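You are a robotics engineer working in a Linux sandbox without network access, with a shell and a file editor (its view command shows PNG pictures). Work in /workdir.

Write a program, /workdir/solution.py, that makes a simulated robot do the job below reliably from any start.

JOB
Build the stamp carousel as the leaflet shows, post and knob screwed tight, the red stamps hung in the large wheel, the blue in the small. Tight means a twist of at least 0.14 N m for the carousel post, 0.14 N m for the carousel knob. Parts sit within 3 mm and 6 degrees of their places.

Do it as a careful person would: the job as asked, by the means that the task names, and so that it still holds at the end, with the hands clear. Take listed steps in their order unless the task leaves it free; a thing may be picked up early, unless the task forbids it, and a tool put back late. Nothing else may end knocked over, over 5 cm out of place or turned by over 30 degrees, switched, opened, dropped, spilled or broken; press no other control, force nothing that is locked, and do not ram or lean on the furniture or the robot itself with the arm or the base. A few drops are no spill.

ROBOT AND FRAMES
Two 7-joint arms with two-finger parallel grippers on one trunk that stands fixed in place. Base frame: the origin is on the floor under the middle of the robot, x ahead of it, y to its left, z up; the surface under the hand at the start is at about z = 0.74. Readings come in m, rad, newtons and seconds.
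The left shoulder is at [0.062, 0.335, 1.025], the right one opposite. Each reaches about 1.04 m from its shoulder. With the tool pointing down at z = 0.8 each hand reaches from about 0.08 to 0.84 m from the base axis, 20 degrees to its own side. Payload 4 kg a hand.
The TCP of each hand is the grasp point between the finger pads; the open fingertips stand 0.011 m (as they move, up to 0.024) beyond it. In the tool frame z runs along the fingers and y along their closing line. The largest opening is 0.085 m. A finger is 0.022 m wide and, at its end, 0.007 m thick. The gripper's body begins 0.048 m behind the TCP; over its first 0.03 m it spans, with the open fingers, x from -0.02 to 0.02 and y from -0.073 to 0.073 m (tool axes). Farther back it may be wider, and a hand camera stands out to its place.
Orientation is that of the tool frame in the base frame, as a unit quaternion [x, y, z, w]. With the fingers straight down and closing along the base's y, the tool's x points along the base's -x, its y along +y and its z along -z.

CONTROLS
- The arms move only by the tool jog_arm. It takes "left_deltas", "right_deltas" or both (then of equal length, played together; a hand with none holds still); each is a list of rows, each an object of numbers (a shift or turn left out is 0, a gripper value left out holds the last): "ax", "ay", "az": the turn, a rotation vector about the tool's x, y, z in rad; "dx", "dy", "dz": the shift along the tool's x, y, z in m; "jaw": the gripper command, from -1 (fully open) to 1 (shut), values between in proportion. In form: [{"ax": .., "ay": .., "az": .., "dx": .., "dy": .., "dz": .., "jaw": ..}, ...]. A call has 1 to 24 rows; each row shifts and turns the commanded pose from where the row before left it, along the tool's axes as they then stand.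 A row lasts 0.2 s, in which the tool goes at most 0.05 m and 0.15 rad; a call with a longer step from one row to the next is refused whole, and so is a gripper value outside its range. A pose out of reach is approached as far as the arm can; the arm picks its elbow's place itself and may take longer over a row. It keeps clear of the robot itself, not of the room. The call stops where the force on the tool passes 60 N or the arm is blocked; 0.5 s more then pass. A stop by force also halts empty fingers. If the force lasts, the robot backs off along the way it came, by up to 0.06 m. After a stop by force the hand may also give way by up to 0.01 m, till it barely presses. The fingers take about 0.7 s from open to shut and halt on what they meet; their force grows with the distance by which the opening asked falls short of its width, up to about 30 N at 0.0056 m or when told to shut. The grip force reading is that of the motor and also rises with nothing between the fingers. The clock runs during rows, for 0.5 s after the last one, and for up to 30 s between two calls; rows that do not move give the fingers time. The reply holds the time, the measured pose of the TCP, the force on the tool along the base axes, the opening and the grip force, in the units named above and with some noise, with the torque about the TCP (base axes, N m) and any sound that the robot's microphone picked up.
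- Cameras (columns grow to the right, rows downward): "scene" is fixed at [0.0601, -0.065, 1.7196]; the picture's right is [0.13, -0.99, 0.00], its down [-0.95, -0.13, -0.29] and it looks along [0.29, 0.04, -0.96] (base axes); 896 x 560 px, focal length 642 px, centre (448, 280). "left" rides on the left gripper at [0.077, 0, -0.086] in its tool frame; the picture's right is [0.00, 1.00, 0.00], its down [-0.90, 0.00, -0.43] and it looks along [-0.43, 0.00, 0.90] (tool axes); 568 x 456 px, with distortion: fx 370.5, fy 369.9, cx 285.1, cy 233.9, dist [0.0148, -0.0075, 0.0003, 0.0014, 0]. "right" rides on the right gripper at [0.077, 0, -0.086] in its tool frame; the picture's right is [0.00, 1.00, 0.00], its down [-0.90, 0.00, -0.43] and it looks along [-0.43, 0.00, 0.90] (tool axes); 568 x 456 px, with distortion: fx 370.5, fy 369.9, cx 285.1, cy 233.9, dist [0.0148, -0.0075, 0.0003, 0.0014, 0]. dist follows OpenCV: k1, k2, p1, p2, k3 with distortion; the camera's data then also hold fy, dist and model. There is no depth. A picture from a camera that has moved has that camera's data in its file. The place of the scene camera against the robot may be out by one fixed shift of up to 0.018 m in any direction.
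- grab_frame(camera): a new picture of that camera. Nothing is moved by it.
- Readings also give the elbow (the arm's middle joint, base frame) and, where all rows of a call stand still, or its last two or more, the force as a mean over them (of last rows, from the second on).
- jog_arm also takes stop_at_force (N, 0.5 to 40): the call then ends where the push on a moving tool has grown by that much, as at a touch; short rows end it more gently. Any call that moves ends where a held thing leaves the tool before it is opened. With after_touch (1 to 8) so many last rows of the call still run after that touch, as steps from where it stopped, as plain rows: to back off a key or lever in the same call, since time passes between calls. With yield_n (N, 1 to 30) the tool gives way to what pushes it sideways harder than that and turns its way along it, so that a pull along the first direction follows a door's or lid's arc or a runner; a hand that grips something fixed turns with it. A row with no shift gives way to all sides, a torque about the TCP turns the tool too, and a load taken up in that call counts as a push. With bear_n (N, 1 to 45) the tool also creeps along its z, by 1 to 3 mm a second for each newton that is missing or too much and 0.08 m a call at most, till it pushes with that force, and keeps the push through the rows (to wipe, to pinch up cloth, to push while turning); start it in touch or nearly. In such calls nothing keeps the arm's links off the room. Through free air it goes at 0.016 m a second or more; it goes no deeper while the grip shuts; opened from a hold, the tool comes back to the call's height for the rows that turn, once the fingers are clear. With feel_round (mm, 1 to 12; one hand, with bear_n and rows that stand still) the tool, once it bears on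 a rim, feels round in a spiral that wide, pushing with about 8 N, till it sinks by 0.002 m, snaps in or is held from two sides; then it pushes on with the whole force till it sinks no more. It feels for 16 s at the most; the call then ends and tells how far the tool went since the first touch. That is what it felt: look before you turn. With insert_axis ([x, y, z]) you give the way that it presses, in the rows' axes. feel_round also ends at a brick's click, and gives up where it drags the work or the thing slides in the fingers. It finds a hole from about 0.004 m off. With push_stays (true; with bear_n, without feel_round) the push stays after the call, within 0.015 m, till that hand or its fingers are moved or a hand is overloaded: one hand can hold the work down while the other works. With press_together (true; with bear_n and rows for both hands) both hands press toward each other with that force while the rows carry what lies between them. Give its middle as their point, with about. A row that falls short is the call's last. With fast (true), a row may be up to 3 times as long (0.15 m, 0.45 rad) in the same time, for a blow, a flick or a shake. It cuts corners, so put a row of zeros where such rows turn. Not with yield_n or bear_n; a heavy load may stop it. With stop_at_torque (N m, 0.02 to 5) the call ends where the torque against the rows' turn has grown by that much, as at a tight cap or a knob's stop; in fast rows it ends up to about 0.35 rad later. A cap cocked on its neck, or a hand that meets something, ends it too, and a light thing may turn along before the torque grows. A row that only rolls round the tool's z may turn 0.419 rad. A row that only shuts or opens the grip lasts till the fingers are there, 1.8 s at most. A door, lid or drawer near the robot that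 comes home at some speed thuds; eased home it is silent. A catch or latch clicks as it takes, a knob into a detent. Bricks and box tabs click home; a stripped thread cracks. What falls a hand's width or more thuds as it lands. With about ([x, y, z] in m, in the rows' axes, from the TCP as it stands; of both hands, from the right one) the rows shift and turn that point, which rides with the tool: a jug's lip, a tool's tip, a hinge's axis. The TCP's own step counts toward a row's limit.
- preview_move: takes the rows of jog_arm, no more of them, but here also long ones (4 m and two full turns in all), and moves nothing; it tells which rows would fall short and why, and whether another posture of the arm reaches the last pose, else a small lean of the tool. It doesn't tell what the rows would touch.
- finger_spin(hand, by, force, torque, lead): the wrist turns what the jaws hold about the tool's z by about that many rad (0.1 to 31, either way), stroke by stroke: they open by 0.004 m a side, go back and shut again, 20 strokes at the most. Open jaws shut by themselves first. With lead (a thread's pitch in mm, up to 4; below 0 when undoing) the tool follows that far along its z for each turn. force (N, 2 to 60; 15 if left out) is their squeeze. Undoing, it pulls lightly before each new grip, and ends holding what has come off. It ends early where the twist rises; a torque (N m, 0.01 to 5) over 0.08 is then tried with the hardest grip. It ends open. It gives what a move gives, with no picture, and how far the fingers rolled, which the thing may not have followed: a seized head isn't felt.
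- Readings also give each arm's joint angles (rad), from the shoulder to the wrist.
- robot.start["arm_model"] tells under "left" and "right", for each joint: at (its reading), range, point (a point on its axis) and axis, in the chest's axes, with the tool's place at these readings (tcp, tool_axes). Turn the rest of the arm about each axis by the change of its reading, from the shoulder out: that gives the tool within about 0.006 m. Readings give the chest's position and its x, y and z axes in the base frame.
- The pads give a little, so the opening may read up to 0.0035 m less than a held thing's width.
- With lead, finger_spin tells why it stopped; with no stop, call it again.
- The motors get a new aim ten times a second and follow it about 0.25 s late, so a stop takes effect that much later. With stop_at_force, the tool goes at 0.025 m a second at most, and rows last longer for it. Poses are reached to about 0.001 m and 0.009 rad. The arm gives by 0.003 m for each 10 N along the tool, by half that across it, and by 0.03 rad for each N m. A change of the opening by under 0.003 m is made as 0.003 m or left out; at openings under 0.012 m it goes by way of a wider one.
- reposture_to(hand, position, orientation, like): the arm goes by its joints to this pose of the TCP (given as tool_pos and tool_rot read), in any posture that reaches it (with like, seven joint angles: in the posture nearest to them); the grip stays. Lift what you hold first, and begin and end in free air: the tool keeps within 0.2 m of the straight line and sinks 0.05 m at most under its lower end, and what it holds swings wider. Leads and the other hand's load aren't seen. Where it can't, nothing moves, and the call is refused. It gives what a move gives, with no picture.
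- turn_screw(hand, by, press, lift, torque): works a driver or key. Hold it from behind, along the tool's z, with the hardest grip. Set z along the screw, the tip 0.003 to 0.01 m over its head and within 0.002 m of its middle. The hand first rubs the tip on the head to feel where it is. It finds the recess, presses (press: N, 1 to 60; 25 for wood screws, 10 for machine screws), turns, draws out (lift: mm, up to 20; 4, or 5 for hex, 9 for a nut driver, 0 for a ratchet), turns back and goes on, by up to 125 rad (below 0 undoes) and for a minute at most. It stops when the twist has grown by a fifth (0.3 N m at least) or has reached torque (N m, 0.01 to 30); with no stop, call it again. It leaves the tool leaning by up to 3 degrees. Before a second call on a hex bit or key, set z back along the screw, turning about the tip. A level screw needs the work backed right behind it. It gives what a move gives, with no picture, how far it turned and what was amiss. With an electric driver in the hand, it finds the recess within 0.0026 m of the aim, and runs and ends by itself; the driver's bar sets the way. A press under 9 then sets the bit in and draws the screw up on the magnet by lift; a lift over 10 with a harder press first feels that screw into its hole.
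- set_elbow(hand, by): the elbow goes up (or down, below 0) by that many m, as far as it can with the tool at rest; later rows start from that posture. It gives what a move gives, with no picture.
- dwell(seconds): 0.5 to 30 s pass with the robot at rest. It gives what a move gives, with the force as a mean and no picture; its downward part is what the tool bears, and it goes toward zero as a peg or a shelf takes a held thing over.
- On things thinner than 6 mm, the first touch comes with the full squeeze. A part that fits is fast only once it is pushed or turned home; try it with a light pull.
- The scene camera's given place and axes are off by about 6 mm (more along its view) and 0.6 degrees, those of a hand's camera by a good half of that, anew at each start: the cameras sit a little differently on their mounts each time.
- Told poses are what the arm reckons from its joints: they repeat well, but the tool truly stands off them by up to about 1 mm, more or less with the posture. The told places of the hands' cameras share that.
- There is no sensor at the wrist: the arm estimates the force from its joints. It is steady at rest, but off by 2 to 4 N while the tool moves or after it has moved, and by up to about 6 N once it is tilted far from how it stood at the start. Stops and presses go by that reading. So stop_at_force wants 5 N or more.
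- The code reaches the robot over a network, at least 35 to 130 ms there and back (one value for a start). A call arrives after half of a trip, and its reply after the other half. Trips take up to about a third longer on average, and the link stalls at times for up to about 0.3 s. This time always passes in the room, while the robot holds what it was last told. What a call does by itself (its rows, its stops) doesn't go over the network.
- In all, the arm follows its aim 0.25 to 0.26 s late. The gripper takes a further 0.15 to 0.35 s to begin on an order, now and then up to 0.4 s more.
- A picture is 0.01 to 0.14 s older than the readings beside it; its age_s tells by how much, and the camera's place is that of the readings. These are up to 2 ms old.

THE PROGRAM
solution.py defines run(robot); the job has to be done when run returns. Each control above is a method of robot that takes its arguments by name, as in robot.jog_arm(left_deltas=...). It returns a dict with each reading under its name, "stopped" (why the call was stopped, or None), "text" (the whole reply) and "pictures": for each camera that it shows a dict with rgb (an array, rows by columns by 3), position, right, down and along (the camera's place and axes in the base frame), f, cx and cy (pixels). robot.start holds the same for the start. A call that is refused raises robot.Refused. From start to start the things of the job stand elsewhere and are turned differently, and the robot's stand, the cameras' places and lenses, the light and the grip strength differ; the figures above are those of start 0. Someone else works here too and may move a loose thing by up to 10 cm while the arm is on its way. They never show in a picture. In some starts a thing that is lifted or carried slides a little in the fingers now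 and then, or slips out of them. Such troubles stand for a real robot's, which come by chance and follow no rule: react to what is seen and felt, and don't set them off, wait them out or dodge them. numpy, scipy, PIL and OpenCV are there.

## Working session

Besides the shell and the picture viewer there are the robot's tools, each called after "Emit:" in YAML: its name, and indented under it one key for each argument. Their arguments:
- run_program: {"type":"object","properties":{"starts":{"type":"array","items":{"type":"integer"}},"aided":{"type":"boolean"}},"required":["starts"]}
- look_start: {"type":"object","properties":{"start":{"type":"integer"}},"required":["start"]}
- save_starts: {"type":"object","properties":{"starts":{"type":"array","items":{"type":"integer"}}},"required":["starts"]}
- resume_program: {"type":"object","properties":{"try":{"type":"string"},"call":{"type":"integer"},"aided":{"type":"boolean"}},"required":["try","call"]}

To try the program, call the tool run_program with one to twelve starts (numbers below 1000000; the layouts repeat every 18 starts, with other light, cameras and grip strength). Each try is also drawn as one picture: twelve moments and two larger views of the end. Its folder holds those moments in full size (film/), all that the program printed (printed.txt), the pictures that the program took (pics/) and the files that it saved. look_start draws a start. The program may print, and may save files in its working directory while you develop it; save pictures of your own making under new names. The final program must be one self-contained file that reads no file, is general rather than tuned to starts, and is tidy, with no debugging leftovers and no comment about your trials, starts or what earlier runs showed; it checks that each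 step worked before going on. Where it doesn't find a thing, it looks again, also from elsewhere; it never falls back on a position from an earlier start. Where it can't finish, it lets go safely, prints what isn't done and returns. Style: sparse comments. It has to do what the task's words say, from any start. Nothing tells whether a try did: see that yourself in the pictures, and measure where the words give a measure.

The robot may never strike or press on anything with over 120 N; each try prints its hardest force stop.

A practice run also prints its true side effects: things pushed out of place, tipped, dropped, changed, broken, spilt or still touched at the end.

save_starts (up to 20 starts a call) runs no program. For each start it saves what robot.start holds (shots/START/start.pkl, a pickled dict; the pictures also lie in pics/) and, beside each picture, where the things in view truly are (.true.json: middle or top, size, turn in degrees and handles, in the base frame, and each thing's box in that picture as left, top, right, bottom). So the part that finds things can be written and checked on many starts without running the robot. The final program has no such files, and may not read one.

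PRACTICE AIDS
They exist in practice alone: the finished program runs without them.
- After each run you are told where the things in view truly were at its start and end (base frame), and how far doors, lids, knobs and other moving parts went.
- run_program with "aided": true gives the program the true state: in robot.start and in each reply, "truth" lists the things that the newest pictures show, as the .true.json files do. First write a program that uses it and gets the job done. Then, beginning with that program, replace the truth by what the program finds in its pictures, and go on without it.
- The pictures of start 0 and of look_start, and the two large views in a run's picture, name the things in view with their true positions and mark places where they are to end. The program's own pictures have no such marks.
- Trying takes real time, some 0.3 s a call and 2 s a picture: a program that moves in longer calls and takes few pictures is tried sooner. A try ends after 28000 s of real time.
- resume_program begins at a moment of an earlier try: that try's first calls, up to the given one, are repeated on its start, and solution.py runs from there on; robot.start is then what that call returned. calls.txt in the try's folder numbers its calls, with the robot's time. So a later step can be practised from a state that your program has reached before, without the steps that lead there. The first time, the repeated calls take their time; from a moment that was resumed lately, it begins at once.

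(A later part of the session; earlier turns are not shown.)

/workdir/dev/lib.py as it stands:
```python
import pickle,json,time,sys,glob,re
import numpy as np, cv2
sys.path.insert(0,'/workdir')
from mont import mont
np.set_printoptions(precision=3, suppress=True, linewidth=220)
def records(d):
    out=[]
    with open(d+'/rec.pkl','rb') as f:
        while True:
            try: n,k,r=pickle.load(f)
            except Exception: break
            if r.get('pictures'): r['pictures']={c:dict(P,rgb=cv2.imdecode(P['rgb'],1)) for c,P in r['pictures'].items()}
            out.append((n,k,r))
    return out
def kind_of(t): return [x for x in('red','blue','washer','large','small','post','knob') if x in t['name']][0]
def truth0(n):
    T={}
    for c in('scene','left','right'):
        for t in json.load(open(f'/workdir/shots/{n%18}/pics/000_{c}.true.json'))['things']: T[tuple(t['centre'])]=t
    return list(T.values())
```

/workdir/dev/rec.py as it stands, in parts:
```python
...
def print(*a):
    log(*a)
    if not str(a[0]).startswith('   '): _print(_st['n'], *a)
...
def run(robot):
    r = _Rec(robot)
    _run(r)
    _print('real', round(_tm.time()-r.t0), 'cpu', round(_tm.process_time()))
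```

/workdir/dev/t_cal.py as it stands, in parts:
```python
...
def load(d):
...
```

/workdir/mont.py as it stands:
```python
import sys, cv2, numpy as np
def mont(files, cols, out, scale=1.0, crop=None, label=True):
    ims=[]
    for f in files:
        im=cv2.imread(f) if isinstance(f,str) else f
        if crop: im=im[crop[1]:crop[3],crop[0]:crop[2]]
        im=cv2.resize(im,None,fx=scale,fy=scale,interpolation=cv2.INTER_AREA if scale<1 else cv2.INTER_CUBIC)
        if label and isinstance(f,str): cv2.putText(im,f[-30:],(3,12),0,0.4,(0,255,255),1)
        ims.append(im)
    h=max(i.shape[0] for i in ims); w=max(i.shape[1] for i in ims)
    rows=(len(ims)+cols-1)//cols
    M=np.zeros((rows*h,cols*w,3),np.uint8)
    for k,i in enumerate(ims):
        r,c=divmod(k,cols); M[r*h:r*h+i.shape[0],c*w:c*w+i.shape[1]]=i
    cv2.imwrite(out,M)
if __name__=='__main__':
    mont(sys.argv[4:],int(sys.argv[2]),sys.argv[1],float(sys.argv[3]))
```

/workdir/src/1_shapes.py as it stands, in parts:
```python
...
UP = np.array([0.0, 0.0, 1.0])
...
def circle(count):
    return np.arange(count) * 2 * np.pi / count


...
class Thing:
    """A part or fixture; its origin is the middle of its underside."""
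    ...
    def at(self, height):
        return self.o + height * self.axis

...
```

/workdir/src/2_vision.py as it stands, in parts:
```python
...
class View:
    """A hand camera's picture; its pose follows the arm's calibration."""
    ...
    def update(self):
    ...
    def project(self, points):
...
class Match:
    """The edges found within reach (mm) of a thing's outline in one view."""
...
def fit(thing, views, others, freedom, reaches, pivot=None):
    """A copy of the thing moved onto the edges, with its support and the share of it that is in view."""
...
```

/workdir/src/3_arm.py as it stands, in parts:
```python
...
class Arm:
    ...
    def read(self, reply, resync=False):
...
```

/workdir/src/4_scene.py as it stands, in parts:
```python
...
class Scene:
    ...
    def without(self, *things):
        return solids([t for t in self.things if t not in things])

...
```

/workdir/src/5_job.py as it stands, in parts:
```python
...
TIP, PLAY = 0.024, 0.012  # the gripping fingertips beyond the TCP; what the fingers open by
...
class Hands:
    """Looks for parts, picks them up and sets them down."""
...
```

```bash
cd /workdir && cat > dev/tr.py <<'E'
exec(open('dev/lib.py').read())
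d=sys.argv[1]; a,b=int(sys.argv[2]),int(sys.argv[3]); keys=sys.argv[4:]
R=records(d)
for i in range(a,min(b+1,len(R))):
    n,k,r=R[i]
    tr=r.get('truth') or []
    if isinstance(tr,dict): tr=tr.get('things',tr)
    s=[(t['name'][-8:],t['centre'],t.get('size'),t.get('yaw', t.get('turn'))) for t in tr if any(x in t['name'] for x in keys)]
    opts={x:v for x,v in k.items() if 'deltas' not in x}
    print(i,n,opts,r.get('time'),[ (sd[0],r[sd+'_tool_pos'],r[sd+'_force']) for sd in('left','right') if sd+'_deltas' in k and sd+'_tool_pos' in r],s)
E
python dev/tr.py runs/010_start3 360 368 knob_ 'carousel' | cut -c1-420; python - <<'E'
import json
for t in json.load(open('/workdir/shots/3/pics/000_scene.true.json'))['things']:
    if 'carousel' in t['name']: print(t)
E
```

```text
360 jog_arm {} 663.1 [('l', [0.5236, 0.0592, 1.0248], [1.4, -0.9, 0.3])] [('sel post', [0.523, 0.06, 0.914], [0.025, 0.025, 0.114], 89.0), ('sel knob', [0.523, 0.06, 1.002], [0.03, 0.03, 0.033], 22.0)]
361 grab_frame {'camera': 'left'} None [] [('sel post', [0.523, 0.06, 0.914], [0.025, 0.025, 0.114], 89.0), ('sel knob', [0.523, 0.06, 1.003], [0.03, 0.03, 0.033], 22.0)]
362 jog_arm {} 664.6 [('l', [0.5235, 0.0605, 1.0094], [0.3, -0.6, 2.1])] [('sel post', [0.523, 0.06, 0.914], [0.025, 0.025, 0.114], 89.0), ('sel knob', [0.523, 0.061, 0.987], [0.03, 0.03, 0.033], 22.0)]
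363 jog_arm {} 665.8 [('l', [0.5237, 0.0605, 1.0096], [1.2, -0.8, 1.3])] [('sel post', [0.523, 0.06, 0.914], [0.025, 0.025, 0.114], 89.0), ('sel knob', [0.523, 0.061, 0.987], [0.03, 0.03, 0.033], 22.0)]
364 jog_arm {} 666.9 [('l', [0.5231, 0.0598, 1.0094], [1.9, -0.3, 1.9])] [('sel post', [0.523, 0.06, 0.914], [0.025, 0.025, 0.114], 89.0), ('sel knob', [0.523, 0.06, 0.987], [0.03, 0.03, 0.033], 22.0)]
365 jog_arm {'stop_at_force': 8} 670.1 [('l', [0.5238, 0.0591, 1.0068], [0.6, -1.1, 1.7])] [('sel post', [0.523, 0.06, 0.914], [0.025, 0.025, 0.114], 89.0), ('sel knob', [0.523, 0.06, 0.984], [0.03, 0.03, 0.033], 22.0)]
366 jog_arm {'bear_n': 8, 'feel_round': 4} 687.3 [('l', [0.5237, 0.0588, 1.0067], [-4.7, -1.4, 9.0])] [('sel post', [0.523, 0.059, 0.914], [0.025, 0.025, 0.114], 90.0), ('sel knob', [0.523, 0.059, 0.984], [0.03, 0.03, 0.033], 22.0)]
367 jog_arm {} 688.8 [('l', [0.5263, 0.0611, 1.0512], [1.2, -0.1, 1.2])] [('sel post', [0.523, 0.06, 0.914], [0.025, 0.025, 0.114], 90.0), ('sel knob', [0.526, 0.061, 1.029], [0.03, 0.03, 0.033], 23.0)]
368 preview_move {} None [] [('sel post', [0.523, 0.06, 0.914], [0.025, 0.025, 0.114], 90.0), ('sel knob', [0.526, 0.061, 1.029], [0.03, 0.03, 0.033], 23.0)]
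{'name': 'carousel post', 'centre': [0.613, -0.08, 0.806], 'size': [0.025, 0.025, 0.114], 'yaw': 90.0, 'tilt': 0, 'foot_top_z': [0.749, 0.863], 'box': [446, 181, 462, 242]}
{'name': 'carousel knob', 'centre': [0.636, 0.055, 0.765], 'size': [0.03, 0.03, 0.033], 'yaw': -36.0, 'tilt': 0, 'foot_top_z': [0.749, 0.782], 'box': [385, 267, 407, 293]}
```

```bash
cd /workdir && grep -v '   try' runs/010_start2/log.txt | grep -v -e sight -e '  grip' | cut -c1-200 | sed -n '18,260p' | grep -v -e '   wheel' -e '   hung' | head -150; ls runs/010_start3/pics | tail -5
```

```text
  40   48    post [ 0.613 -0.23   0.749] 0 0.68
  40   48    knob [0.455 0.049 0.749] 0 0.89
  42   60 pick red right [ 0.61  -0.044  0.819 -4.189  0.   ] room 0.0244
  51   71    hold [-0.305 -1.098 -0.135] -0.007 0.82 0.51
  54   76 set down red right [ 0.383 -0.09   0.819 -3.142 -0.004] [ 0.382 -0.089  0.749] 0.11481471505582484
  59   81 pick red right [ 0.538 -0.19   0.819 -3.142  0.   ] room 0.0266
  60   81    refresh washer [ 0.537 -0.234  0.757] [-0.312  0.333  0.   ] 0.49 1.0
  68   90    hold [-0.142 -0.32   0.423] -0.008 0.8 0.51
  71   95 set down red right [ 0.412 -0.18   0.82  -3.142 -0.008] [ 0.412 -0.18   0.75 ] 0.25700719429085833
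  76  101 pick washer right [ 0.537 -0.234  0.778 -2.618  0.   ] room 0.0096
  85  112    hold [ 0.315 -1.2    1.043] 0.008 0.83 0.58
  85  112    spindle base [-0.251 -0.729  0.   ] 0.72 0.93
  88  116 mount washer right [ 0.524 -0.091  0.893 -1.118  0.002] off [ 0.22  -0.282]
  89  119    entered -7.9424575312248 [0.8, -0.2, 0.6]
  90  121       stopped: stopped in row 5 (right hand): the force on the tool changed by as much as was asked; the commanded pose now lies on the row's line, as far along as the tool got [ 0.524 -0.09
  90  121       short right [ 0.524 -0.091  0.854 -1.118  0.002] [ 0.524 -0.091  0.874] [-0.045, 0.904, -1.011, 1.464, 0.792, 1.216, 0.951]
  92  127    lowered -0.6415115851226005 [1.7, -1.2, 3.1]
  95  130    mounted [ 0.004 -0.231 -0.72 ] 0.56 0.8
  99  139    spindle base [0.273 0.165 0.   ] 0.77 0.95
 101  142 pick large left [0.571 0.122 0.78  1.047 0.   ] room 0.03
 110  152    hold [-0.181  0.197 -0.798] 0.002 0.85 0.54
 113  156 mount large left [ 0.522 -0.088  0.903  1.055  0.008] off [-0.21   0.055]
 114  160    entered -8.306162164700815 [-1.0, -0.2, -1.0]
 115  162       stopped: stopped in row 5 (left hand): the force on the tool changed by as much as was asked; the commanded pose now lies on the row's line, as far along as the tool got [ 0.522 -0.089
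 115  162       short left [ 0.522 -0.088  0.867  1.055  0.008] [ 0.522 -0.089  0.887] [0.489, 0.96, -0.609, 0.981, 0.494, 1.323, 1.086]
 117  168    lowered 1.294944988758484 [-0.2, 1.4, 2.7]
 120  170    mounted [0.01  0.05  1.132] 0.87 0.69
 122  175 pick red left [0.364 0.248 0.81  1.309 0.   ] room 0.0232
 131  184    hold [-0.086 -0.269  0.73 ] -0.004 0.82 0.49
 133  191 hang red 1 left [ 0.522 -0.03   0.865  1.578 -0.   ] off [-0.541 -0.455 -1.127] [-0.7, 1.9, 1.7]
 138  197 pick red left [0.364 0.196 0.819 1.047 0.   ] room 0.03
 147  208    hold [-0.035  1.159  2.049] -0.006 0.81 0.51
 149  214 hang red 0 left [ 0.574 -0.06   0.866  0.526 -0.01 ] off [ 0.477 -1.279 -1.848] [2.6, -1.3, 0.0]
 154  221 pick red left [0.394 0.099 0.819 1.833 0.   ] room 0.03
 163  230    hold [ 0.78  -0.804  0.922] -0.014 0.86 0.5
 165  237 hang red 2 left [ 0.47  -0.06   0.864  2.606 -0.014] off [-0.127 -1.198 -1.518] [0.5, 0.6, 3.4]
 171  249 pick red right [ 0.412 -0.18   0.819 -1.833  0.   ] room 0.0239
 180  258    hold [ 0.382 -1.355  0.808] -0.01 0.67 0.52
 182  265 hang red 4 right [ 0.524 -0.148  0.865 -1.56  -0.006] off [-0.395  1.673 -0.704] [0.0, 0.1, 1.0]
 187  271 pick red right [ 0.382 -0.089  0.819 -2.356  0.   ] room 0.0148
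 196  280    hold [-0.144  0.079 -0.354] -0.001 0.68 0.51
 198  287 hang red 3 right [ 0.471 -0.119  0.865 -2.592  0.004] off [-0.234  1.853 -0.343] [0.2, 0.2, 1.5]
 203  293 pick red right [ 0.386 -0.014  0.819 -2.356  0.   ] room 0.012
 212  305    hold [-3.6   -0.456  3.66 ] 0.085 0.72 0.51
 214  312 hang red 5 right [ 0.576 -0.12   0.868 -0.526  0.086] off [0.688 0.96  0.016] [3.0, -0.5, 1.6]
 219  320 pick post right [ 0.614 -0.233  0.822 -2.094  0.   ] room 0.03
 220  320    refresh post [ 0.614 -0.233  0.749] [-2.444  3.311  0.   ] 0.65 0.78
 228  331    hold [ 0.194 -1.393  1.138] -0.012 0.72 0.29
 230  334 mount post right [ 0.523 -0.089  0.944 -2.118 -0.009] off [0.195 0.416]
 231  337       stopped: stopped in row 13 (right hand): the force on the tool changed by as much as was asked; the commanded pose now lies on the row's line, as far along as the tool got [ 0.524 -0.0
 231  337       short right [ 0.523 -0.089  0.934 -2.118 -0.009] [ 0.524 -0.088  0.937] [0.03, 0.757, -0.857, 1.361, 0.571, 1.286, 0.113]
 231  337    entered -4.22165974551969 [1.3, -1.0, -0.5]
 231  337    lowered 7.77834025448032 [1.3, -1.0, -0.5]
 232  388       | fingers rolled: 12.566
 232  388       | strokes: 5
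 232  388    spun 12.566 5 7.262632047264628 387.7
 233  447       | fingers rolled: 12.566
 233  447       | strokes: 5
 233  447    spun 12.566 5 4.56613584704324 447.4
 234  474       | fingers rolled: 3.351
 234  474       | strokes: 3
 234  474       stopped: the twist at the wrist rose to the torque asked for [ 0.523 -0.09   0.932] [1.4, 0.5, 2.1]
 234  474    spun 3.351 3 3.270022955985663 474.4
 237  478    mounted [0.566 0.383 1.898] 0.68 0.8
 239  484 pick washer right [ 0.477 -0.235  0.778 -2.88   0.   ] room 0.0088
 248  496    hold [ 0.419 -1.05   1.904] 0.012 0.81 0.6
 248  496    spindle post [ -0.138  -0.766 108.   ] 0.71 0.78
 250  499 mount washer right [ 0.524 -0.09   0.996 -1.118  0.01 ] off [ 0.168 -0.113]
 251  502    entered -8.803865351402319 [1.3, 0.9, 1.7]
 253  506    lowered 0.8961346485976129 [4.3, -2.1, 3.2]
 256  509    mounted [-0.134  0.401 -3.788] 0.69 0.8
 259  510    spindle post [  0.022  -0.436 108.   ] 0.63 0.37
 261  514 pick small right [ 0.582 -0.341  0.78  -1.309  0.   ] room 0.0081
 270  525    hold [ 0.729 -1.235 -0.411] 0.01 0.8 0.5
 273  528 mount small right [ 0.524 -0.09   1.004 -1.361  0.009] off [ 0.355 -0.037]
 274  532    entered -8.390212652216512 [1.5, -0.3, 1.5]
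 276  536    lowered 0.409787347783519 [2.4, -0.4, 1.8]
 279  538    mounted [-0.01   0.036  0.103] 0.8 0.77
 281  542 pick blue right [ 0.439 -0.367  0.819 -1.571  0.   ] room 0.017
 290  552    hold [-0.386 -1.519  0.094] -0.006 0.8 0.51
 292  559 hang blue 3 right [ 0.523 -0.125  0.968 -1.575 -0.009] off [-0.524  0.572 -1.489] [1.2, 0.3, -0.1]
 297  566 pick blue right [ 0.491 -0.338  0.819 -3.142  0.   ] room 0.03
 306  577    hold [ 0.168 -0.903 -0.022] -0.008 0.77 0.51
 308  583 hang blue 2 right [ 0.484 -0.089  0.967 -3.141 -0.008] off [-0.174  0.719 -1.279] [0.1, -1.6, 4.1]
 313  590 pick blue right [ 0.392 -0.25   0.819 -2.88   0.   ] room 0.03
 323  605    hold [0.237 0.827 2.624] -0.001 0.65 0.51
 325  611 hang blue 0 right [ 0.561 -0.09   0.969 -0.01   0.001] off [ 0.195 -0.348 -2.927] [4.6, 0.1, 1.2]
 331  624 pick blue right [ 0.666 -0.172  0.81  -4.451  0.   ] room 0.0282
 340  635    hold [-0.01   0.278  0.657] -0.005 0.8 0.51
 342  642       stopped: stopped in row 6 (right hand): the force on the tool changed by as much as was asked; the commanded pose now lies on the row's line, as far along as the tool got [ 0.522 -0.05
 342  642       short right [ 0.522 -0.052  0.966 -4.701 -0.002] [ 0.522 -0.051  0.966] [0.867, 0.646, 0.599, 1.292, -0.358, 1.306, -1.834]
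 342  642 hang blue 1 right [ 0.522 -0.051  0.966 -4.704  0.   ] off [ 0.489  0.435 -0.155] [1.8, 0.8, 2.5]
 347  650 pick knob right [ 0.455  0.049  0.79  -3.142  0.   ] room 0.0079
 356  661    hold [-0.496 -1.198  0.762] 0.066 0.73 0.56
 356  661 knob: the knob sits askew in the fingers
 360  667    hold [ 0.034 -0.392 -0.385] 0.005 0.83 0.58
 363  671 set down knob right [ 0.413  0.029  0.791 -2.094  0.073] [0.413 0.032 0.749] 0.15712839412280075
 368  676 pick knob right [ 0.414  0.033  0.79  -2.094  0.   ] room 0.0163
 377  686    hold [-0.978 -1.729 -0.15 ] 0.059 0.73 0.57
 377  686 knob: the knob sits askew in the fingers
 381  691    hold [-0.263 -0.165  0.005] 0.001 0.83 0.57
 384  696 set down knob right [ 0.384 -0.001  0.79  -2.094  0.064] [0.383 0.001 0.749] 0.11557025562020122
 389  701 pick knob right [ 0.384  0.002  0.79  -2.094  0.   ] room 0.0208
 398  711    hold [-0.855 -1.664 -0.112] 0.048 0.74 0.58
 398  711 knob: the knob sits askew in the fingers
 402  716    hold [-0.234  0.138 -0.123] 0.001 0.84 0.58
 405  720 set down knob right [ 0.383 -0.     0.789 -2.094  0.051] [0.382 0.001 0.75 ] 0.16681597459006436
 410  725 pick knob right [ 0.383  0.001  0.79  -2.094  0.   ] room 0.0215
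 416  733       | heard: thud
 416  733       stopped: stopped in row 4 (right hand): the held thing left the tool; the commanded pose is now the measured one [0.382 0.002 0.87 ] [0.9, 1.7, 1.3]
 416  733       short right [ 0.383  0.002  0.87  -2.094  0.   ] [0.382 0.002 0.87 ] [0.775, 0.557, -0.033, 1.719, 0.026, 0.862, 0.229]
 416  733 knob: the knob part could not be lifted
 417  735       | heard: thud
 417  735 search ['knob'] [0.382 0.002 0.853]
 426  744 search ['knob'] [0.382 0.002 0.853]
 444  766 search ['knob'] [0.382 0.002 0.853]
 456  784       short left [ 0.522 -0.089  0.95   0.4    0.   ] [ 0.522 -0.09   0.968] [0.557, 0.887, -0.52, 0.82, 0.408, 1.508, 1.812]
 456  784 knob: the left hand was stopped on its way
 457  786       short left [ 0.522 -0.09   1.018  0.399 -0.012] [ 0.523 -0.09   0.999] [0.569, 0.883, -0.522, 0.721, 0.396, 1.606, 1.836]
 457  786 search ['knob'] None
 475  804 search ['knob'] None
 494  830 search ['knob'] None
 513  856 search ['knob'] None
 525  874       short left [ 0.522 -0.089  0.95   0.4    0.   ] [ 0.522 -0.09   0.969] [0.44, 0.979, -0.953, 0.815, 0.752, 1.595, 1.662]
 525  874 knob: the left hand was stopped on its way
 526  876       short left [ 0.522 -0.09   1.018  0.403 -0.011] [ 0.522 -0.09   1.   ] [0.48, 0.97, -0.941, 0.693, 0.737, 1.703, 1.71]
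 526  876 search ['knob'] None
 537  885       short left [ 0.522 -0.089  0.95   0.4    0.   ] [ 0.523 -0.09   0.968] [0.438, 0.984, -0.969, 0.815, 0.768, 1.6, 1.658]
 537  885 knob: the left hand was stopped on its way
 538  887       short left [ 0.523 -0.09   1.018  0.403 -0.013] [ 0.523 -0.089  1.   ] [0.468, 0.969, -0.962, 0.714, 0.75, 1.689, 1.703]
 538  887 search ['knob'] None
 549  897       short left [ 0.522 -0.089  0.95   0.4    0.   ] [ 0.523 -0.09   0.968] [0.436, 0.998, -1.002, 0.801, 0.799, 1.623, 1.653]
 549  897 knob: the left hand was stopped on its way
 550  898       short left [ 0.523 -0.09   1.018  0.401 -0.011] [ 0.523 -0.089  1.   ] [0.471, 0.983, -0.993, 0.695, 0.78, 1.714, 1.702]
 550  898 search ['knob'] None
 561  908       short left [ 0.522 -0.089  0.95   0.4    0.   ] [ 0.523 -0.089  0.967] [0.415, 1.002, -1.038, 0.829, 0.82, 1.609, 1.632]
 561  908 knob: the left hand was stopped on its way
 562  909       short left [ 0.523 -0.089  1.017  0.405 -0.006] [ 0.523 -0.09   1.   ] [0.466, 0.99, -1.021, 0.698, 0.806, 1.719, 1.693]
 562  909 search ['knob'] None
 580  928 search ['knob'] None
 599  955 search ['knob'] None
 618  981 search ['knob'] None
 630  998       short left [ 0.522 -0.089  0.95   0.4    0.   ] [ 0.522 -0.09   0.967] [0.4, 1.044, -1.173, 0.827, 0.939, 1.656, 1.588]
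 630  998 knob: the left hand was stopped on its way
 631  999       short left [ 0.522 -0.09   1.017  0.405 -0.013] [ 0.523 -0.089  1.   ] [0.443, 1.023, -1.157, 0.702, 0.918, 1.752, 1.648]
 631  999 search ['knob'] None
 649 1018 search ['knob'] None
 668 1044 search ['knob'] None
 687 1070 search ['knob'] None
 699 1087       short left [ 0.522 -0.089  0.95   0.4    0.   ] [ 0.522 -0.09   0.968] [0.403, 1.047, -1.18, 0.819, 0.949, 1.667, 1.59]
596_left.png
598_left.json
598_left.png
604_left.json
604_left.png
```

```bash
cd /workdir && cat > dev/pic.py <<'E'
# usage: pic.py out scale dir:call[:x0,y0,x1,y1] ...
exec(open('dev/lib.py').read())
out,scale=sys.argv[1],float(sys.argv[2]); ims=[]; cache={}
for a in sys.argv[3:]:
    p=a.split(':'); d='runs/'+p[0]
    if d not in cache: cache[d]=records(d)
    n,k,r=cache[d][int(p[1])]
    im=list(r['pictures'].values())[0]['rgb']
    if len(p)>2:
        x0,y0,x1,y1=map(int,p[2].split(',')); im=im[y0:y1,x0:x1]
    im=cv2.resize(im,None,fx=scale,fy=scale,interpolation=cv2.INTER_CUBIC)[...,::-1].copy()
    cv2.putText(im,p[0][-8:]+':'+p[1],(4,14),0,0.45,(0,255,255),1); ims.append(im)
H=max(i.shape[0] for i in ims); W=max(i.shape[1] for i in ims); c=max(1,min(len(ims),1750//W))
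M=np.zeros((H*-(-len(ims)//c),W*c,3),np.uint8)
for j,i in enumerate(ims): M[j//c*H:j//c*H+i.shape[0],j%c*W:j%c*W+i.shape[1]]=i
cv2.imwrite('view/'+out+'.png',M)
E
python dev/pic.py a 1 010_start3:219 010_start3:221 010_start3:233 010_start3:240 010_start3:361 010_start2:356
```

```text
(no output)
```

View /workdir/view/a.png

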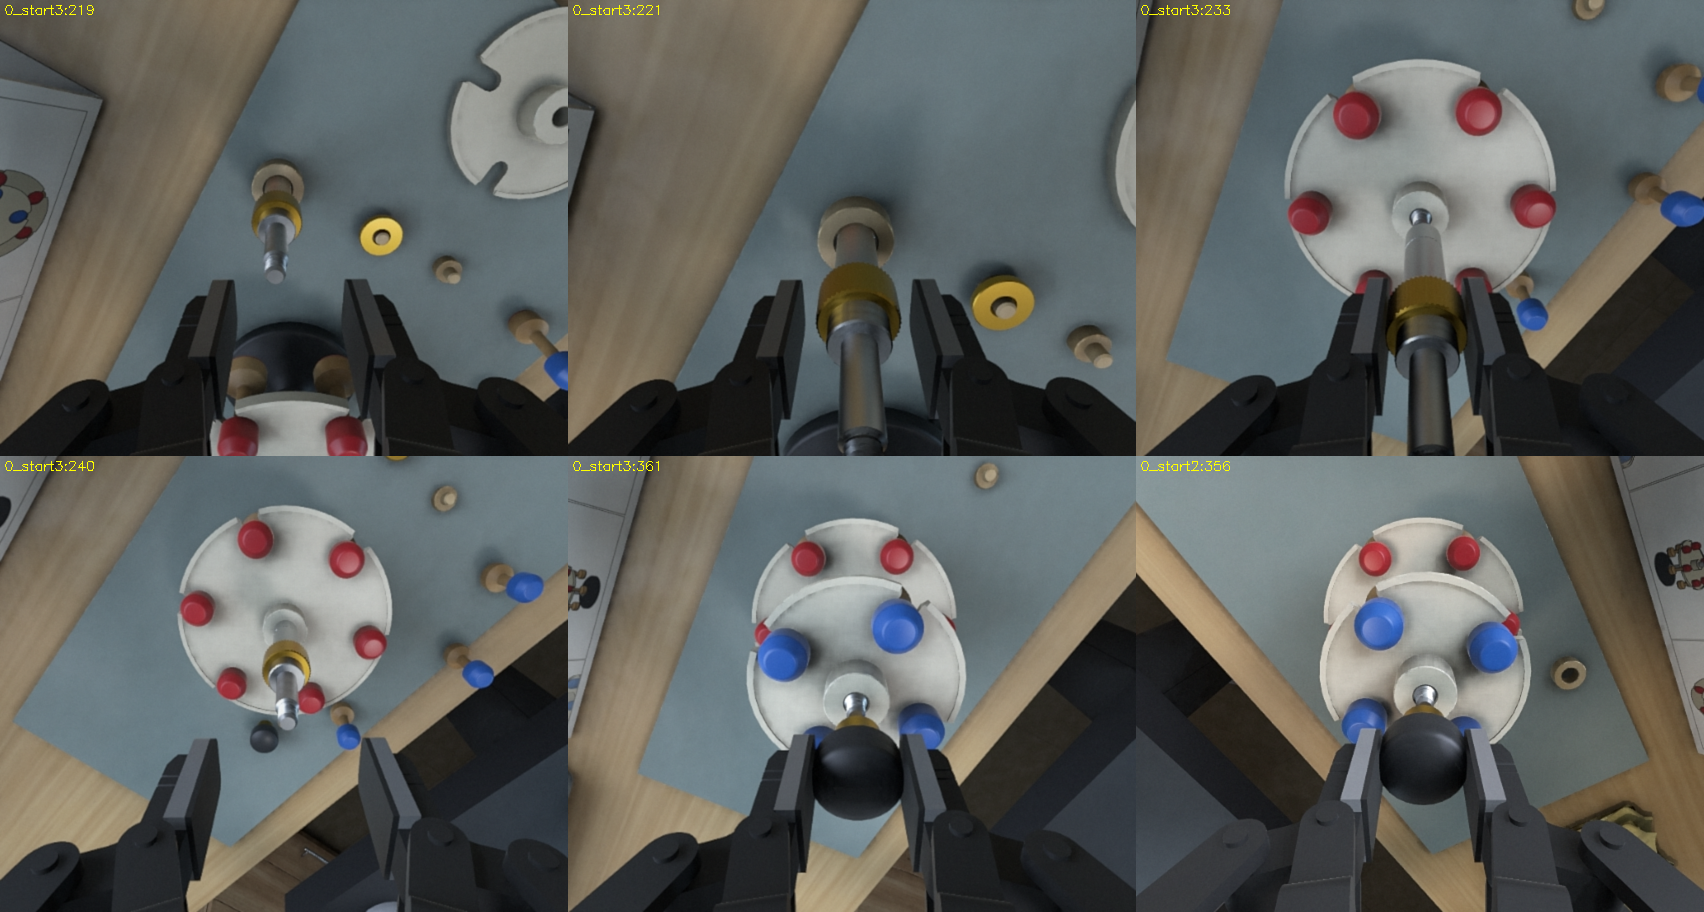

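```bash
cd /workdir && cat src/*.py > dev/v010.py && cat > dev/replay.py <<'E'
"""Replays a recorded run with the code that made it and dumps the states at chosen hooks."""
exec(open('dev/lib.py').read())
exec(open(sys.argv[1]).read())
import copy as _c
def dump_state(B,arm,view,extra):
    v=dict(view.__dict__); v.pop('arm')
    th=[dict(t.__dict__) for t in B.scene.things]
    return dict(view=v,things=th,held=B.scene.things.index(arm.held) if arm.held else None,hold=arm.hold and dict(arm.hold.__dict__),
        arm=dict(side=arm.side,p=arm.p,R=arm.R,eye=arm.eye,bias=arm.bias,opening=arm.opening,pose=arm.pose),mat=dict(B.scene.mat.__dict__),call=st['i'],truth=R[st['i']][2].get('truth'),**extra)
out=[]
for d in sys.argv[3:]:
    R=records(d); st={'i':0}
    class Rb:
        start=R[0][2]
        class Refused(Exception): pass
        def __getattr__(s,name):
            def g(**k):
                st['i']+=1
                if st['i']>=len(R): raise KeyboardInterrupt
                n,kk,r=R[st['i']]; assert n==name,(st,n,name)
                if 'refused' in r: raise s.Refused(r['refused'])
                return r
            return g
    _ch,_si=Hands.check_hold,Hands.sight
    def ch(B,arm,view):
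        out.append(_c.deepcopy(dump_state(B,arm,view,dict(what='hold',run=d)))); _ch(B,arm,view)
    def si(B,arm,thing,leeway):
        look=arm.look
        def lk():
            v=look(); out.append(_c.deepcopy(dump_state(B,arm,v,dict(what='sight',run=d,target=B.scene.things.index(thing))))); return v
        arm.look=lk
        try: return _si(B,arm,thing,leeway)
        finally: del arm.look
    Hands.check_hold,Hands.sight=ch,si
    _p=print; print=lambda *a:None
    try: run(Rb())
    except (KeyboardInterrupt,AssertionError) as e: _p('end',e)
    print=_p; Hands.check_hold,Hands.sight=_ch,_si
    print(d,st,len(R),len(out))
for o in out: o['view']['rgb']=cv2.imencode('.png',o['view']['rgb'])[1]; o['view']['clear']=np.packbits(o['view']['clear'])
pickle.dump(out,open(sys.argv[2],'wb'))
E
(timeout 550 python dev/replay.py dev/v010.py dev/st010a.pkl runs/010_start3 runs/010_start7 & timeout 550 python dev/replay.py dev/v010.py dev/st010b.pkl runs/010_start0 runs/010_start2; wait) 2>&1 | tail
```

```text
runs/010_start3 {'i': 560} 561 93
runs/010_start7 {'i': 88} 89 100
end ({'i': 121}, 'grab_frame', 'jog_arm')
runs/010_start0 {'i': 121} 592 13
runs/010_start2 {'i': 700} 701 83
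```

```bash
cd /workdir && cat > dev/st.py <<'E'
exec(open('dev/lib.py').read())
exec(''.join(open(f).read() for f in sorted(glob.glob('src/*.py'))))
import types
def mk(d):
    t=Thing.__new__(Thing); t.__dict__.update(d); return t
def load(*files):
    for f in files:
        for o in pickle.load(open(f,'rb')):
            s=types.SimpleNamespace(**o); s.arm=types.SimpleNamespace(**o['arm'])
            v=View.__new__(View); v.__dict__.update(o['view']); v.arm=s.arm; v.rgb=cv2.imdecode(v.rgb,1); v.clear=np.unpackbits(v.clear)[:v.rgb.shape[0]*v.rgb.shape[1]].reshape(v.rgb.shape[:2])>0
            s.view=v; s.things=[mk(t) for t in o['things']]; s.hold=o['hold'] and mk(o['hold'])
            s.scene=Scene(s.things[0]); s.scene.things=s.things; s.scene.mat=mk(o['mat'])
            yield s
HEIGHT={'red':.062,'blue':.062,'washer':.005,'knob':.033,'post':.114,'large':.022,'small':.022}
def true_of(s,t):
    tr=s.truth['things'] if isinstance(s.truth,dict) else s.truth
    c=t.at(HEIGHT[t.kind]/2)
    cand=[x for x in tr if any(k in x['name'] for k in HEIGHT) and 'foot' not in x['name'] and kind_of(x)==t.kind]
    return min(cand,key=lambda x:np.linalg.norm(c-x['centre']),default=None)
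def draw(s,things,scale=3,size=110):
    v=s.view; c=v.project(things[0].at(HEIGHT.get(things[0].kind,0.05)/2)[None])[0].astype(int)
    x0,y0=np.clip(c-size,0,np.array(v.rgb.shape[1::-1])-2*size)
    im=cv2.resize(v.rgb[y0:y0+2*size,x0:x0+2*size,::-1],None,fx=scale,fy=scale,interpolation=cv2.INTER_CUBIC)
    im=(255*(im/255.)**0.7).astype(np.uint8)
    for t,col in zip(things,[(0,255,0),(0,0,255),(255,255,0)]):
        m=Match(v,t,s.scene.without(*[x for x in s.things if x.kind==t.kind and np.linalg.norm(x.o-t.o)<0.02]),1.2)
        if m.shown>0:
            for p in v.project(m.points): cv2.circle(im,tuple(((p-[x0,y0]+0.5)*scale).astype(int)),1,col,-1)
    cv2.putText(im,'%s %d'%(s.run[-6:],s.call),(4,14),0,0.5,(0,255,255),1)
    return im
def sheet(ims,name,c=3):
    H,W=ims[0].shape[:2]; M=np.zeros((H*-(-len(ims)//c),W*c,3),np.uint8)
    for j,i in enumerate(ims): M[j//c*H:j//c*H+H,j%c*W:j%c*W+W]=i
    cv2.imwrite('view/'+name+'.png',M)
E
cat > dev/t_hold.py <<'E'
exec(open('dev/st.py').read())
for s in load('dev/st010a.pkl','dev/st010b.pkl'):
    if s.what!='hold': continue
    t=s.things[s.held]; tr=true_of(s,t)
    if tr is None: continue
    x,y,z=s.arm.R.T; still=np.zeros(3); row=[]
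    for tl in (0.05,0):
        fr=np.array([np.r_[0.0007*x,still],np.r_[0.0007*y,still],np.r_[0.003*UP,still],np.r_[still,tl*y]]).T
        f=fit(t,[s.view],s.scene.without(t),fr,(5,3,1.5,1),pivot=s.arm.p+(TIP-0.007)*z)
        row+=[((f.at(HEIGHT[t.kind]/2)-tr['centre'])@s.arm.R*1000).round(1),round(np.degrees(f.tilt),1),round(float(f.support),2)]
    print(s.run[-1],s.call,s.arm.side[0],t.kind,'true tilt',tr['tilt'],'prior',((t.at(HEIGHT[t.kind]/2)-tr['centre'])@s.arm.R*1000).round(1),*row)
E
python dev/t_hold.py
```

```text
3 51 r red true tilt 0 prior [ 0.9  0.2 -0.6] [ 0.9 -0.2 -0.1] 0.4 0.83 [ 1.  -0.2 -0.5] 0.1 0.83
3 69 l knob true tilt 1 prior [ 0.9 -1.2 -0.7] [ 1.7 -0.3 -1.4] 0.7 0.86 [ 1.8 -0.3 -1.5] 0.3 0.84
3 86 l washer true tilt 1 prior [-1.5 -0.5 -0.1] [-1.6 -0.3  0.6] 1.0 0.84 [-2.  -0.3  1.2] 0.2 0.84
3 110 l large true tilt 0 prior [-0.6 -1.2 -0.2] [-0.8 -0.9 -0.9] 0.4 0.84 [-0.8 -0.9 -0.9] 0.3 0.84
3 129 l red true tilt 1 prior [-0.8 -1.3  0.2] [-1.  -1.1  0.7] 0.3 0.77 [-1.1 -1.   0.7] 0.0 0.76
3 145 l red true tilt 1 prior [ 0.6 -0.7 -0. ] [ 0.6 -0.7 -0.4] 0.3 0.76 [ 0.8 -0.7 -0.9] 0.2 0.75
3 161 l red true tilt 1 prior [-1.2  0.   0. ] [-1.1 -0.7  0.2] 0.3 0.77 [-0.8 -0.8 -0.3] 0.1 0.77
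3 177 l red true tilt 1 prior [ 0.7  0.8 -0.5] [-0.1  1.1 -0.7] 0.3 0.77 [ 0.2  1.1 -1.3] 0.2 0.76
3 194 l red true tilt 0 prior [-2.5  1.  -0.2] [-2.   0.4  0.7] 0.7 0.72 [-1.7  0.4  0.1] 0.1 0.71
3 211 l red true tilt 0 prior [ 0.5  1.  -0.5] [-0.9  1.5 -0.1] 0.5 0.82 [-0.7  1.4 -0.5] 0.2 0.81
3 233 l post true tilt 0 prior [-0.7 -1.5 -0.8] [-1.2 -0.3 -0.5] 0.6 0.74 [-1.  -0.3 -0.8] 0.1 0.74
3 251 l washer true tilt 2 prior [-1.4 -1.1  0.5] [-1.7 -1.   0.4] 1.0 0.83 [-2.2 -1.   1.1] 0.3 0.83
3 274 r small true tilt 0 prior [-0.8 -0.3 -0.4] [-0.4  0.4 -0.9] 0.4 0.79 [-0.4  0.4 -1. ] 0.3 0.79
3 296 r blue true tilt 0 prior [-1.3 -0.1 -0. ] [-1.2  1.   0.5] 0.4 0.79 [-1.1  1.   0.3] 0.1 0.77
3 312 r blue true tilt 2 prior [ 0.6 -0.2 -0.4] [ 0.7  0.3 -0.2] 0.2 0.72 [ 0.6  0.3 -0.3] 0.4 0.72
3 329 l blue true tilt 0 prior [ 0.3 -0.8  0.2] [-0.4 -0.3  0.8] 0.3 0.84 [-0.2 -0.3  0.5] 0.1 0.84
3 345 l blue true tilt 0 prior [-1.4  0.3  0.4] [-1.6  0.   0.2] 0.1 0.85 [-1.5  0.  -0. ] 0.4 0.84
3 361 l knob true tilt 1 prior [ 1.  -1.3  0.2] [ 2.  -0.7 -0.5] 0.1 0.81 [ 2.1 -0.7 -0.6] 0.3 0.81
3 370 l knob true tilt 1 prior [ 2.1 -0.6 -0.3] [ 2.2 -0.4 -0.6] 0.3 0.85 [ 2.1 -0.4 -0.5] 0.1 0.85
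3 387 l knob true tilt 0 prior [ 0.8 -0.5  0.5] [ 1.3 -0.2 -1.4] 0.7 0.81 [ 1.4 -0.2 -1.5] 0.2 0.83
3 395 l knob true tilt 1 prior [ 2.3 -1.3 -1.4] [ 2.4 -0.8 -0.7] 0.4 0.85 [ 2.2 -0.8 -0.6] 0.3 0.85
3 412 l knob true tilt 1 prior [ 1.1 -0.9 -0.4] [ 1.6  0.  -0.8] 0.6 0.82 [ 1.7  0.  -0.9] 0.2 0.83
3 423 l knob true tilt 2 prior [ 1.3 -1.  -0.6] [ 1.6 -1.1 -1.3] 0.9 0.86 [ 1.3 -1.1 -1. ] 0.1 0.86
3 440 l knob true tilt 1 prior [ 0.6 -1.9  0.2] [ 1.2 -0.7 -0.7] 0.6 0.84 [ 1.3 -0.8 -0.8] 0.2 0.84
3 450 l knob true tilt 1 prior [ 2.2 -0.  -1.1] [ 2.  -0.3 -1. ] 0.4 0.86 [ 2.  -0.3 -1. ] 0.5 0.86
3 467 l knob true tilt 0 prior [ 0.8 -1.3 -0. ] [ 0.8 -0.4 -1.1] 0.6 0.81 [ 0.9 -0.4 -1.2] 0.0 0.81
3 480 l knob true tilt 1 prior [ 1.6 -0.7 -1.1] [ 1.7 -0.6 -0.9] 0.3 0.86 [ 1.6 -0.6 -0.8] 0.2 0.86
3 497 l knob true tilt 0 prior [ 0.8 -2.  -0.2] [ 1.5 -1.  -1.1] 0.5 0.82 [ 1.5 -1.  -1.2] 0.2 0.82
3 510 l knob true tilt 2 prior [ 1.4 -0.3 -1.1] [ 1.6 -0.5 -0.8] 1.5 0.86 [ 1.1 -0.4 -0.3] 0.3 0.84
3 527 l knob true tilt 0 prior [ 0.4 -1.3 -0.3] [ 1.3 -0.4 -1. ] 0.6 0.84 [ 1.4 -0.4 -1.1] 0.2 0.84
3 537 l knob true tilt 1 prior [ 1.9 -0.8 -1.2] [ 1.8 -0.7 -1.1] 0.7 0.84 [ 1.7 -0.7 -1.1] 0.3 0.85
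3 554 l knob true tilt 0 prior [ 0.8 -1.6 -0.4] [ 1.7 -0.7 -1.3] 0.5 0.83 [ 1.8 -0.7 -1.4] 0.3 0.83
7 51 r red true tilt 2 prior [-2.6  0.3 -0.1] [-2.7 -0.5  0. ] 0.1 0.7 [-2.7 -0.4 -0.1] 0.2 0.7
7 68 r washer true tilt 0 prior [-2.3 -0.5  2.2] [-1.8 -2.   2.4] 0.9 0.81 [-1.4 -2.   1.7] 0.4 0.81
0 51 r blue true tilt 1 prior [-0.5  0.6  0.9] [-1.   0.6 -0.8] 0.3 0.82 [-1.   0.6 -0.8] 0.3 0.82
0 68 r washer true tilt 0 prior [-0.9 -0.2  0.5] [-1.2 -1.5  0.7] 1.3 0.79 [-1.6 -1.5  1.4] 0.1 0.8
0 92 l large true tilt 0 prior [ 0.9 -1.8 -0. ] [ 0.5 -0.8 -0.9] 0.3 0.81 [ 0.6 -0.8 -1. ] 0.2 0.81
0 113 l red true tilt 2 prior [0.9 0.  0.8] [0.3 0.7 1. ] 0.3 0.78 [0.3 0.5 0.9] 0.1 0.78
2 51 r red true tilt 0 prior [-1.1  0.3 -0.2] [-1.6 -0.8 -0.3] 0.5 0.82 [-1.4 -0.8 -0.7] 0.1 0.82
2 68 r red true tilt 1 prior [-2.1 -0.6  0.2] [-2.5 -0.9  0.6] 0.6 0.8 [-2.4 -1.   0.2] 0.1 0.79
2 85 r washer true tilt 1 prior [-1.5  0.5  1. ] [-1.2 -0.7  2. ] 0.2 0.83 [-1.  -0.8  1.8] 0.3 0.83
2 110 l large true tilt 0 prior [ 0.   1.2 -0.2] [-0.   1.4 -0.9] 0.2 0.82 [-0.1  1.4 -0.8] 0.5 0.82
2 131 l red true tilt 1 prior [-1.7  0.8  0.1] [-1.9  0.6  0.8] 0.2 0.82 [-1.8  0.5  0.6] 0.2 0.81
2 147 l red true tilt 0 prior [-0.3  0.4 -0.5] [-0.5  1.6  1.6] 0.3 0.81 [-0.3  1.6  1.1] 0.3 0.8
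2 163 l red true tilt 1 prior [-2.5  0.9 -0.3] [-2.2  0.1  0.6] 0.7 0.86 [-2. -0.  0.] 0.2 0.84
2 180 r red true tilt 2 prior [-1.1 -0.4 -0.2] [-1.  -1.8  0.6] 1.1 0.67 [-1.  -2.   0.3] 0.5 0.67
2 196 r red true tilt 2 prior [-1.8 -0.4  0.5] [-2.  -0.3  0.1] 0.2 0.68 [-2.  -0.3  0.1] 0.2 0.68
2 212 r red true tilt 1 prior [-1.1  0.3 -3. ] [-2.1 -0.2  0.8] 4.6 0.72 [-0.1 -0.7  0.9] 0.8 0.81
2 228 r post true tilt 1 prior [-2.  -0.3 -0. ] [-2.5 -1.7  1.1] 0.8 0.72 [-2.5 -1.7  1.1] 0.2 0.71
2 248 r washer true tilt 2 prior [-1.2 -0.1  0. ] [-0.7 -1.1  1.9] 0.9 0.81 [-0.5 -1.1  1.6] 0.1 0.81
2 270 r small true tilt 0 prior [ 0.2 -0.4 -0.7] [ 1.1 -1.6 -1.1] 0.7 0.8 [ 1.  -1.6 -1. ] 0.1 0.79
2 290 r blue true tilt 0 prior [ 0.1  0.5 -0.1] [-0.4 -1.  -0. ] 0.3 0.8 [-0.4 -1.  -0.3] 0.1 0.8
2 306 r blue true tilt 1 prior [-2.  -0.3 -0.1] [-2.  -1.2 -0.1] 0.5 0.77 [-1.9 -1.2 -0.5] 0.0 0.77
2 323 r blue true tilt 1 prior [-1.9 -1.2 -0.1] [-1.7 -0.4  2.5] 0.7 0.65 [-1.7 -0.3  2.5] 0.6 0.65
2 340 r blue true tilt 1 prior [-1.5  0.3  0.6] [-1.6  0.6  1.2] 0.5 0.8 [-1.5  0.6  0.9] 0.3 0.8
2 356 r knob true tilt 1 prior [-1.5 -0.3 -0.3] [-0.9 -1.5  0.5] 3.6 0.73 [ 0.3 -1.5 -0.7] 0.4 0.75
2 360 r knob true tilt 4 prior [-1.3 -1.   0.9] [-1.2 -1.4  0.5] 0.4 0.83 [-1.1 -1.4  0.4] 0.2 0.83
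2 377 r knob true tilt 0 prior [-0.5  0.8  0.4] [-0.6 -1.   0.3] 3.3 0.73 [ 0.6 -1.  -0.8] 0.2 0.75
2 381 r knob true tilt 3 prior [-0.3 -1.3 -0.5] [-0.5 -1.5 -0.5] 0.2 0.83 [-0.5 -1.5 -0.5] 0.2 0.83
2 398 r knob true tilt 1 prior [-0.1  0.2 -0.7] [-0.2 -1.5 -0.8] 2.7 0.74 [ 0.8 -1.5 -1.7] 0.2 0.76
2 402 r knob true tilt 3 prior [-0.3 -1.4 -0.5] [-0.5 -1.3 -0.6] 0.2 0.84 [-0.5 -1.3 -0.6] 0.1 0.84
```

```bash
cd /workdir && cat > dev/x_knob.py <<'E'
import numpy as np
np.set_printoptions(precision=4, suppress=True, linewidth=200)
def run(robot):
    def show(tag, r):
        tr = r.get('truth') or []
        tr = tr['things'] if isinstance(tr, dict) else tr
        s = {t['name'][-4:]: (t['centre'], t['yaw']) for t in tr if 'carousel' in t['name']}
        heard = [l for l in r['text'].split('\n') if 'heard' in l]
        print(tag, round(r['time']), 'z', r['left_tool_pos'][2], 'Tz', r['left_torque'][2], 'q7', r['left_joint angles'][6], r.get('fingers rolled'), (r['stopped'] or '')[:45], s.get('knob'), s.get('post', (0, 0))[1], heard)
    robot.grab_frame(camera='left')
    for i in range(5):
        r = robot.finger_spin(hand='left', by=12.566, force=15, torque=0.2, lead=1.25); show('spin', r)
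        if r['stopped']: break
    show('shut', robot.jog_arm(left_deltas=[{'jaw': 1}]))
    show('rest', robot.dwell(seconds=1))
    for i in range(10):
        show('undo', robot.jog_arm(left_deltas=[{'az': -0.008}]))
    for i in range(24):
        show('do', robot.jog_arm(left_deltas=[{'az': 0.008}]))
    robot.jog_arm(left_deltas=[{'jaw': 0}])
    for T in (0.2, 0.3, 0.45, 0.7):
        r = robot.finger_spin(hand='left', by=1.5, force=15, torque=T, lead=1.25); show('T%.2f' % T, r)
E
cp dev/x_knob.py solution.py
```

```text
(no output)
```

Emit:
resume_program:
  try: "runs/010_start3"
  call: 365
  aided: true

```text
start 3: the program ran to its end; ended at 940 s after 45 calls; force stops 0; side effects: none; picture: runs/011_start3/film.png
truly, at the start (base frame, m): brass washer middle [0.538, -0.085, 0.759], turned -90.0 degrees; large wheel middle [0.571, 0.27, 0.76], turned -90.0 degrees; red knob stamp middle [0.468, 0.299, 0.78], turned 97.0 degrees; red knob stamp middle [0.379, 0.229, 0.78], turned 145.0 degrees; red knob stamp middle [0.428, -0.013, 0.78], turned -155.0 degrees; red knob stamp middle [0.475, 0.393, 0.771], turned -170.0 degrees; red knob stamp middle [0.532, -0.031, 0.78], turned -127.0 degrees; red knob stamp middle [0.63, -0.013, 0.78], turned -158.0 degrees; brass washer middle [0.478, -0.085, 0.759], turned -90.0 degrees; small wheel middle [0.501, -0.195, 0.76], turned 4.0 degrees; blue knob stamp middle [0.395, 0.112, 0.78], turned -171.0 degrees; blue knob stamp middle [0.394, -0.077, 0.78], turned -46.0 degrees; blue knob stamp middle [0.358, -0.009, 0.78], turned 177.0 degrees; blue knob stamp middle [0.338, -0.23, 0.771], turned 39.0 degrees; carousel post middle [0.613, -0.08, 0.806], turned 90.0 degrees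; carousel knob middle [0.636, 0.055, 0.765], turned -36.0 degrees
truly, at the end (base frame, m): large wheel middle [0.524, 0.06, 0.845], turned -91.0 degrees; red knob stamp middle [0.472, 0.091, 0.826], turned 111.0 degrees; red knob stamp middle [0.576, 0.089, 0.826], turned 114.0 degrees; red knob stamp middle [0.574, 0.03, 0.826], turned 5.0 degrees; red knob stamp middle [0.525, 0.119, 0.826], turned -171.0 degrees; red knob stamp middle [0.523, 0.001, 0.826], turned 57.0 degrees; red knob stamp middle [0.471, 0.03, 0.826], turned -53.0 degrees; small wheel middle [0.523, 0.06, 0.948], turned -3.0 degrees; blue knob stamp middle [0.525, 0.097, 0.929], turned 172.0 degrees; blue knob stamp middle [0.486, 0.063, 0.929], turned -62.0 degrees; blue knob stamp middle [0.561, 0.057, 0.929], turned 84.0 degrees; blue knob stamp middle [0.522, 0.023, 0.929], turned 33.0 degrees; carousel post middle [0.524, 0.06, 0.914], turned 87.0 degrees; carousel knob middle [0.524, 0.06, 0.977], turned 20.0 degrees; carousel foot middle [0.524, 0.06, 0.808], turned -91.0 degrees; carousel board middle [0.503, 0.06, 0.753], turned -90.0 degrees
None  ([0.524, 0.06, 0.977], 28.0) 89.0 []
undo 868 z 1.0029 Tz -0.17 q7 0.284 None  ([0.524, 0.06, 0.977], 28.0) 89.0 []
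undo 869 z 1.0029 Tz -0.19 q7 0.281 None  ([0.524, 0.06, 0.977], 28.0) 89.0 []
undo 870 z 1.0029 Tz -0.16 q7 0.271 None  ([0.524, 0.06, 0.977], 29.0) 89.0 []
do 871 z 1.0029 Tz 0.01 q7 0.271 None  ([0.524, 0.06, 0.977], 29.0) 89.0 []
do 872 z 1.0029 Tz 0.14 q7 0.276 None  ([0.524, 0.06, 0.977], 29.0) 89.0 []
do 872 z 1.0029 Tz 0.21 q7 0.278 None  ([0.524, 0.06, 0.977], 28.0) 89.0 []
do 873 z 1.0029 Tz 0.22 q7 0.288 None  ([0.524, 0.06, 0.977], 28.0) 89.0 []
do 874 z 1.0029 Tz 0.23 q7 0.291 None  ([0.524, 0.06, 0.977], 28.0) 89.0 []
do 875 z 1.0029 Tz 0.27 q7 0.302 None  ([0.524, 0.06, 0.977], 27.0) 89.0 []
do 875 z 1.0029 Tz 0.31 q7 0.312 None  ([0.524, 0.06, 0.977], 27.0) 89.0 []
do 876 z 1.0029 Tz 0.26 q7 0.314 None  ([0.524, 0.06, 0.977], 27.0) 89.0 []
do 877 z 1.0029 Tz 0.28 q7 0.325 None  ([0.524, 0.06, 0.977], 26.0) 88.0 []
do 878 z 1.0029 Tz 0.29 q7 0.33 None  ([0.524, 0.06, 0.977], 26.0) 88.0 []
do 878 z 1.0029 Tz 0.21 q7 0.339 None  ([0.524, 0.06, 0.977], 25.0) 88.0 []
do 879 z 1.0029 Tz 0.23 q7 0.349 None  ([0.524, 0.06, 0.977], 25.0) 88.0 []
do 880 z 1.0029 Tz 0.17 q7 0.351 None  ([0.524, 0.06, 0.977], 25.0) 88.0 []
do 881 z 1.0029 Tz 0.27 q7 0.36 None  ([0.524, 0.06, 0.977], 24.0) 88.0 []
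do 882 z 1.003 Tz 0.3 q7 0.372 None  ([0.524, 0.06, 0.977], 24.0) 88.0 []
do 882 z 1.003 Tz 0.29 q7 0.374 None  ([0.524, 0.06, 0.977], 24.0) 88.0 []
do 883 z 1.003 Tz 0.32 q7 0.382 None  ([0.524, 0.06, 0.977], 23.0) 88.0 []
do 884 z 1.003 Tz 0.3 q7 0.384 None  ([0.524, 0.06, 0.977], 23.0) 88.0 []
do 885 z 1.003 Tz 0.28 q7 0.394 None  ([0.524, 0.06, 0.977], 23.0) 88.0 []
do 886 z 1.003 Tz 0.23 q7 0.405 None  ([0.524, 0.06, 0.977], 22.0) 88.0 []
do 886 z 1.003 Tz 0.2 q7 0.415 None  ([0.524, 0.06, 0.977], 21.0) 88.0 []
do 887 z 1.003 Tz 0.18 q7 0.417 None  ([0.524, 0.06, 0.977], 21.0) 88.0 []
do 888 z 1.003 Tz 0.27 q7 0.426 None  ([0.524, 0.06, 0.977], 21.0) 88.0 []
do 889 z 1.003 Tz 0.24 q7 0.428 None  ([0.524, 0.06, 0.977], 21.0) 88.0 []
T0.20 902 z 1.0033 Tz -0.09 q7 0.459 0.017 the twist at the wrist rose to the torque ask ([0.524, 0.06, 0.977], 24.0) 89.0 []
T0.30 914 z 1.0039 Tz 0.03 q7 0.604 0.035 the twist at the wrist rose to the torque ask ([0.524, 0.06, 0.977], 22.0) 88.0 []
T0.45 924 z 1.0052 Tz 0.04 q7 1.962 1.501  ([0.524, 0.06, 0.977], 20.0) 87.0 []
T0.70 940 z 1.0067 Tz 0.08 q7 2.365 1.501  ([0.524, 0.06, 0.977], 20.0) 87.0 []
```

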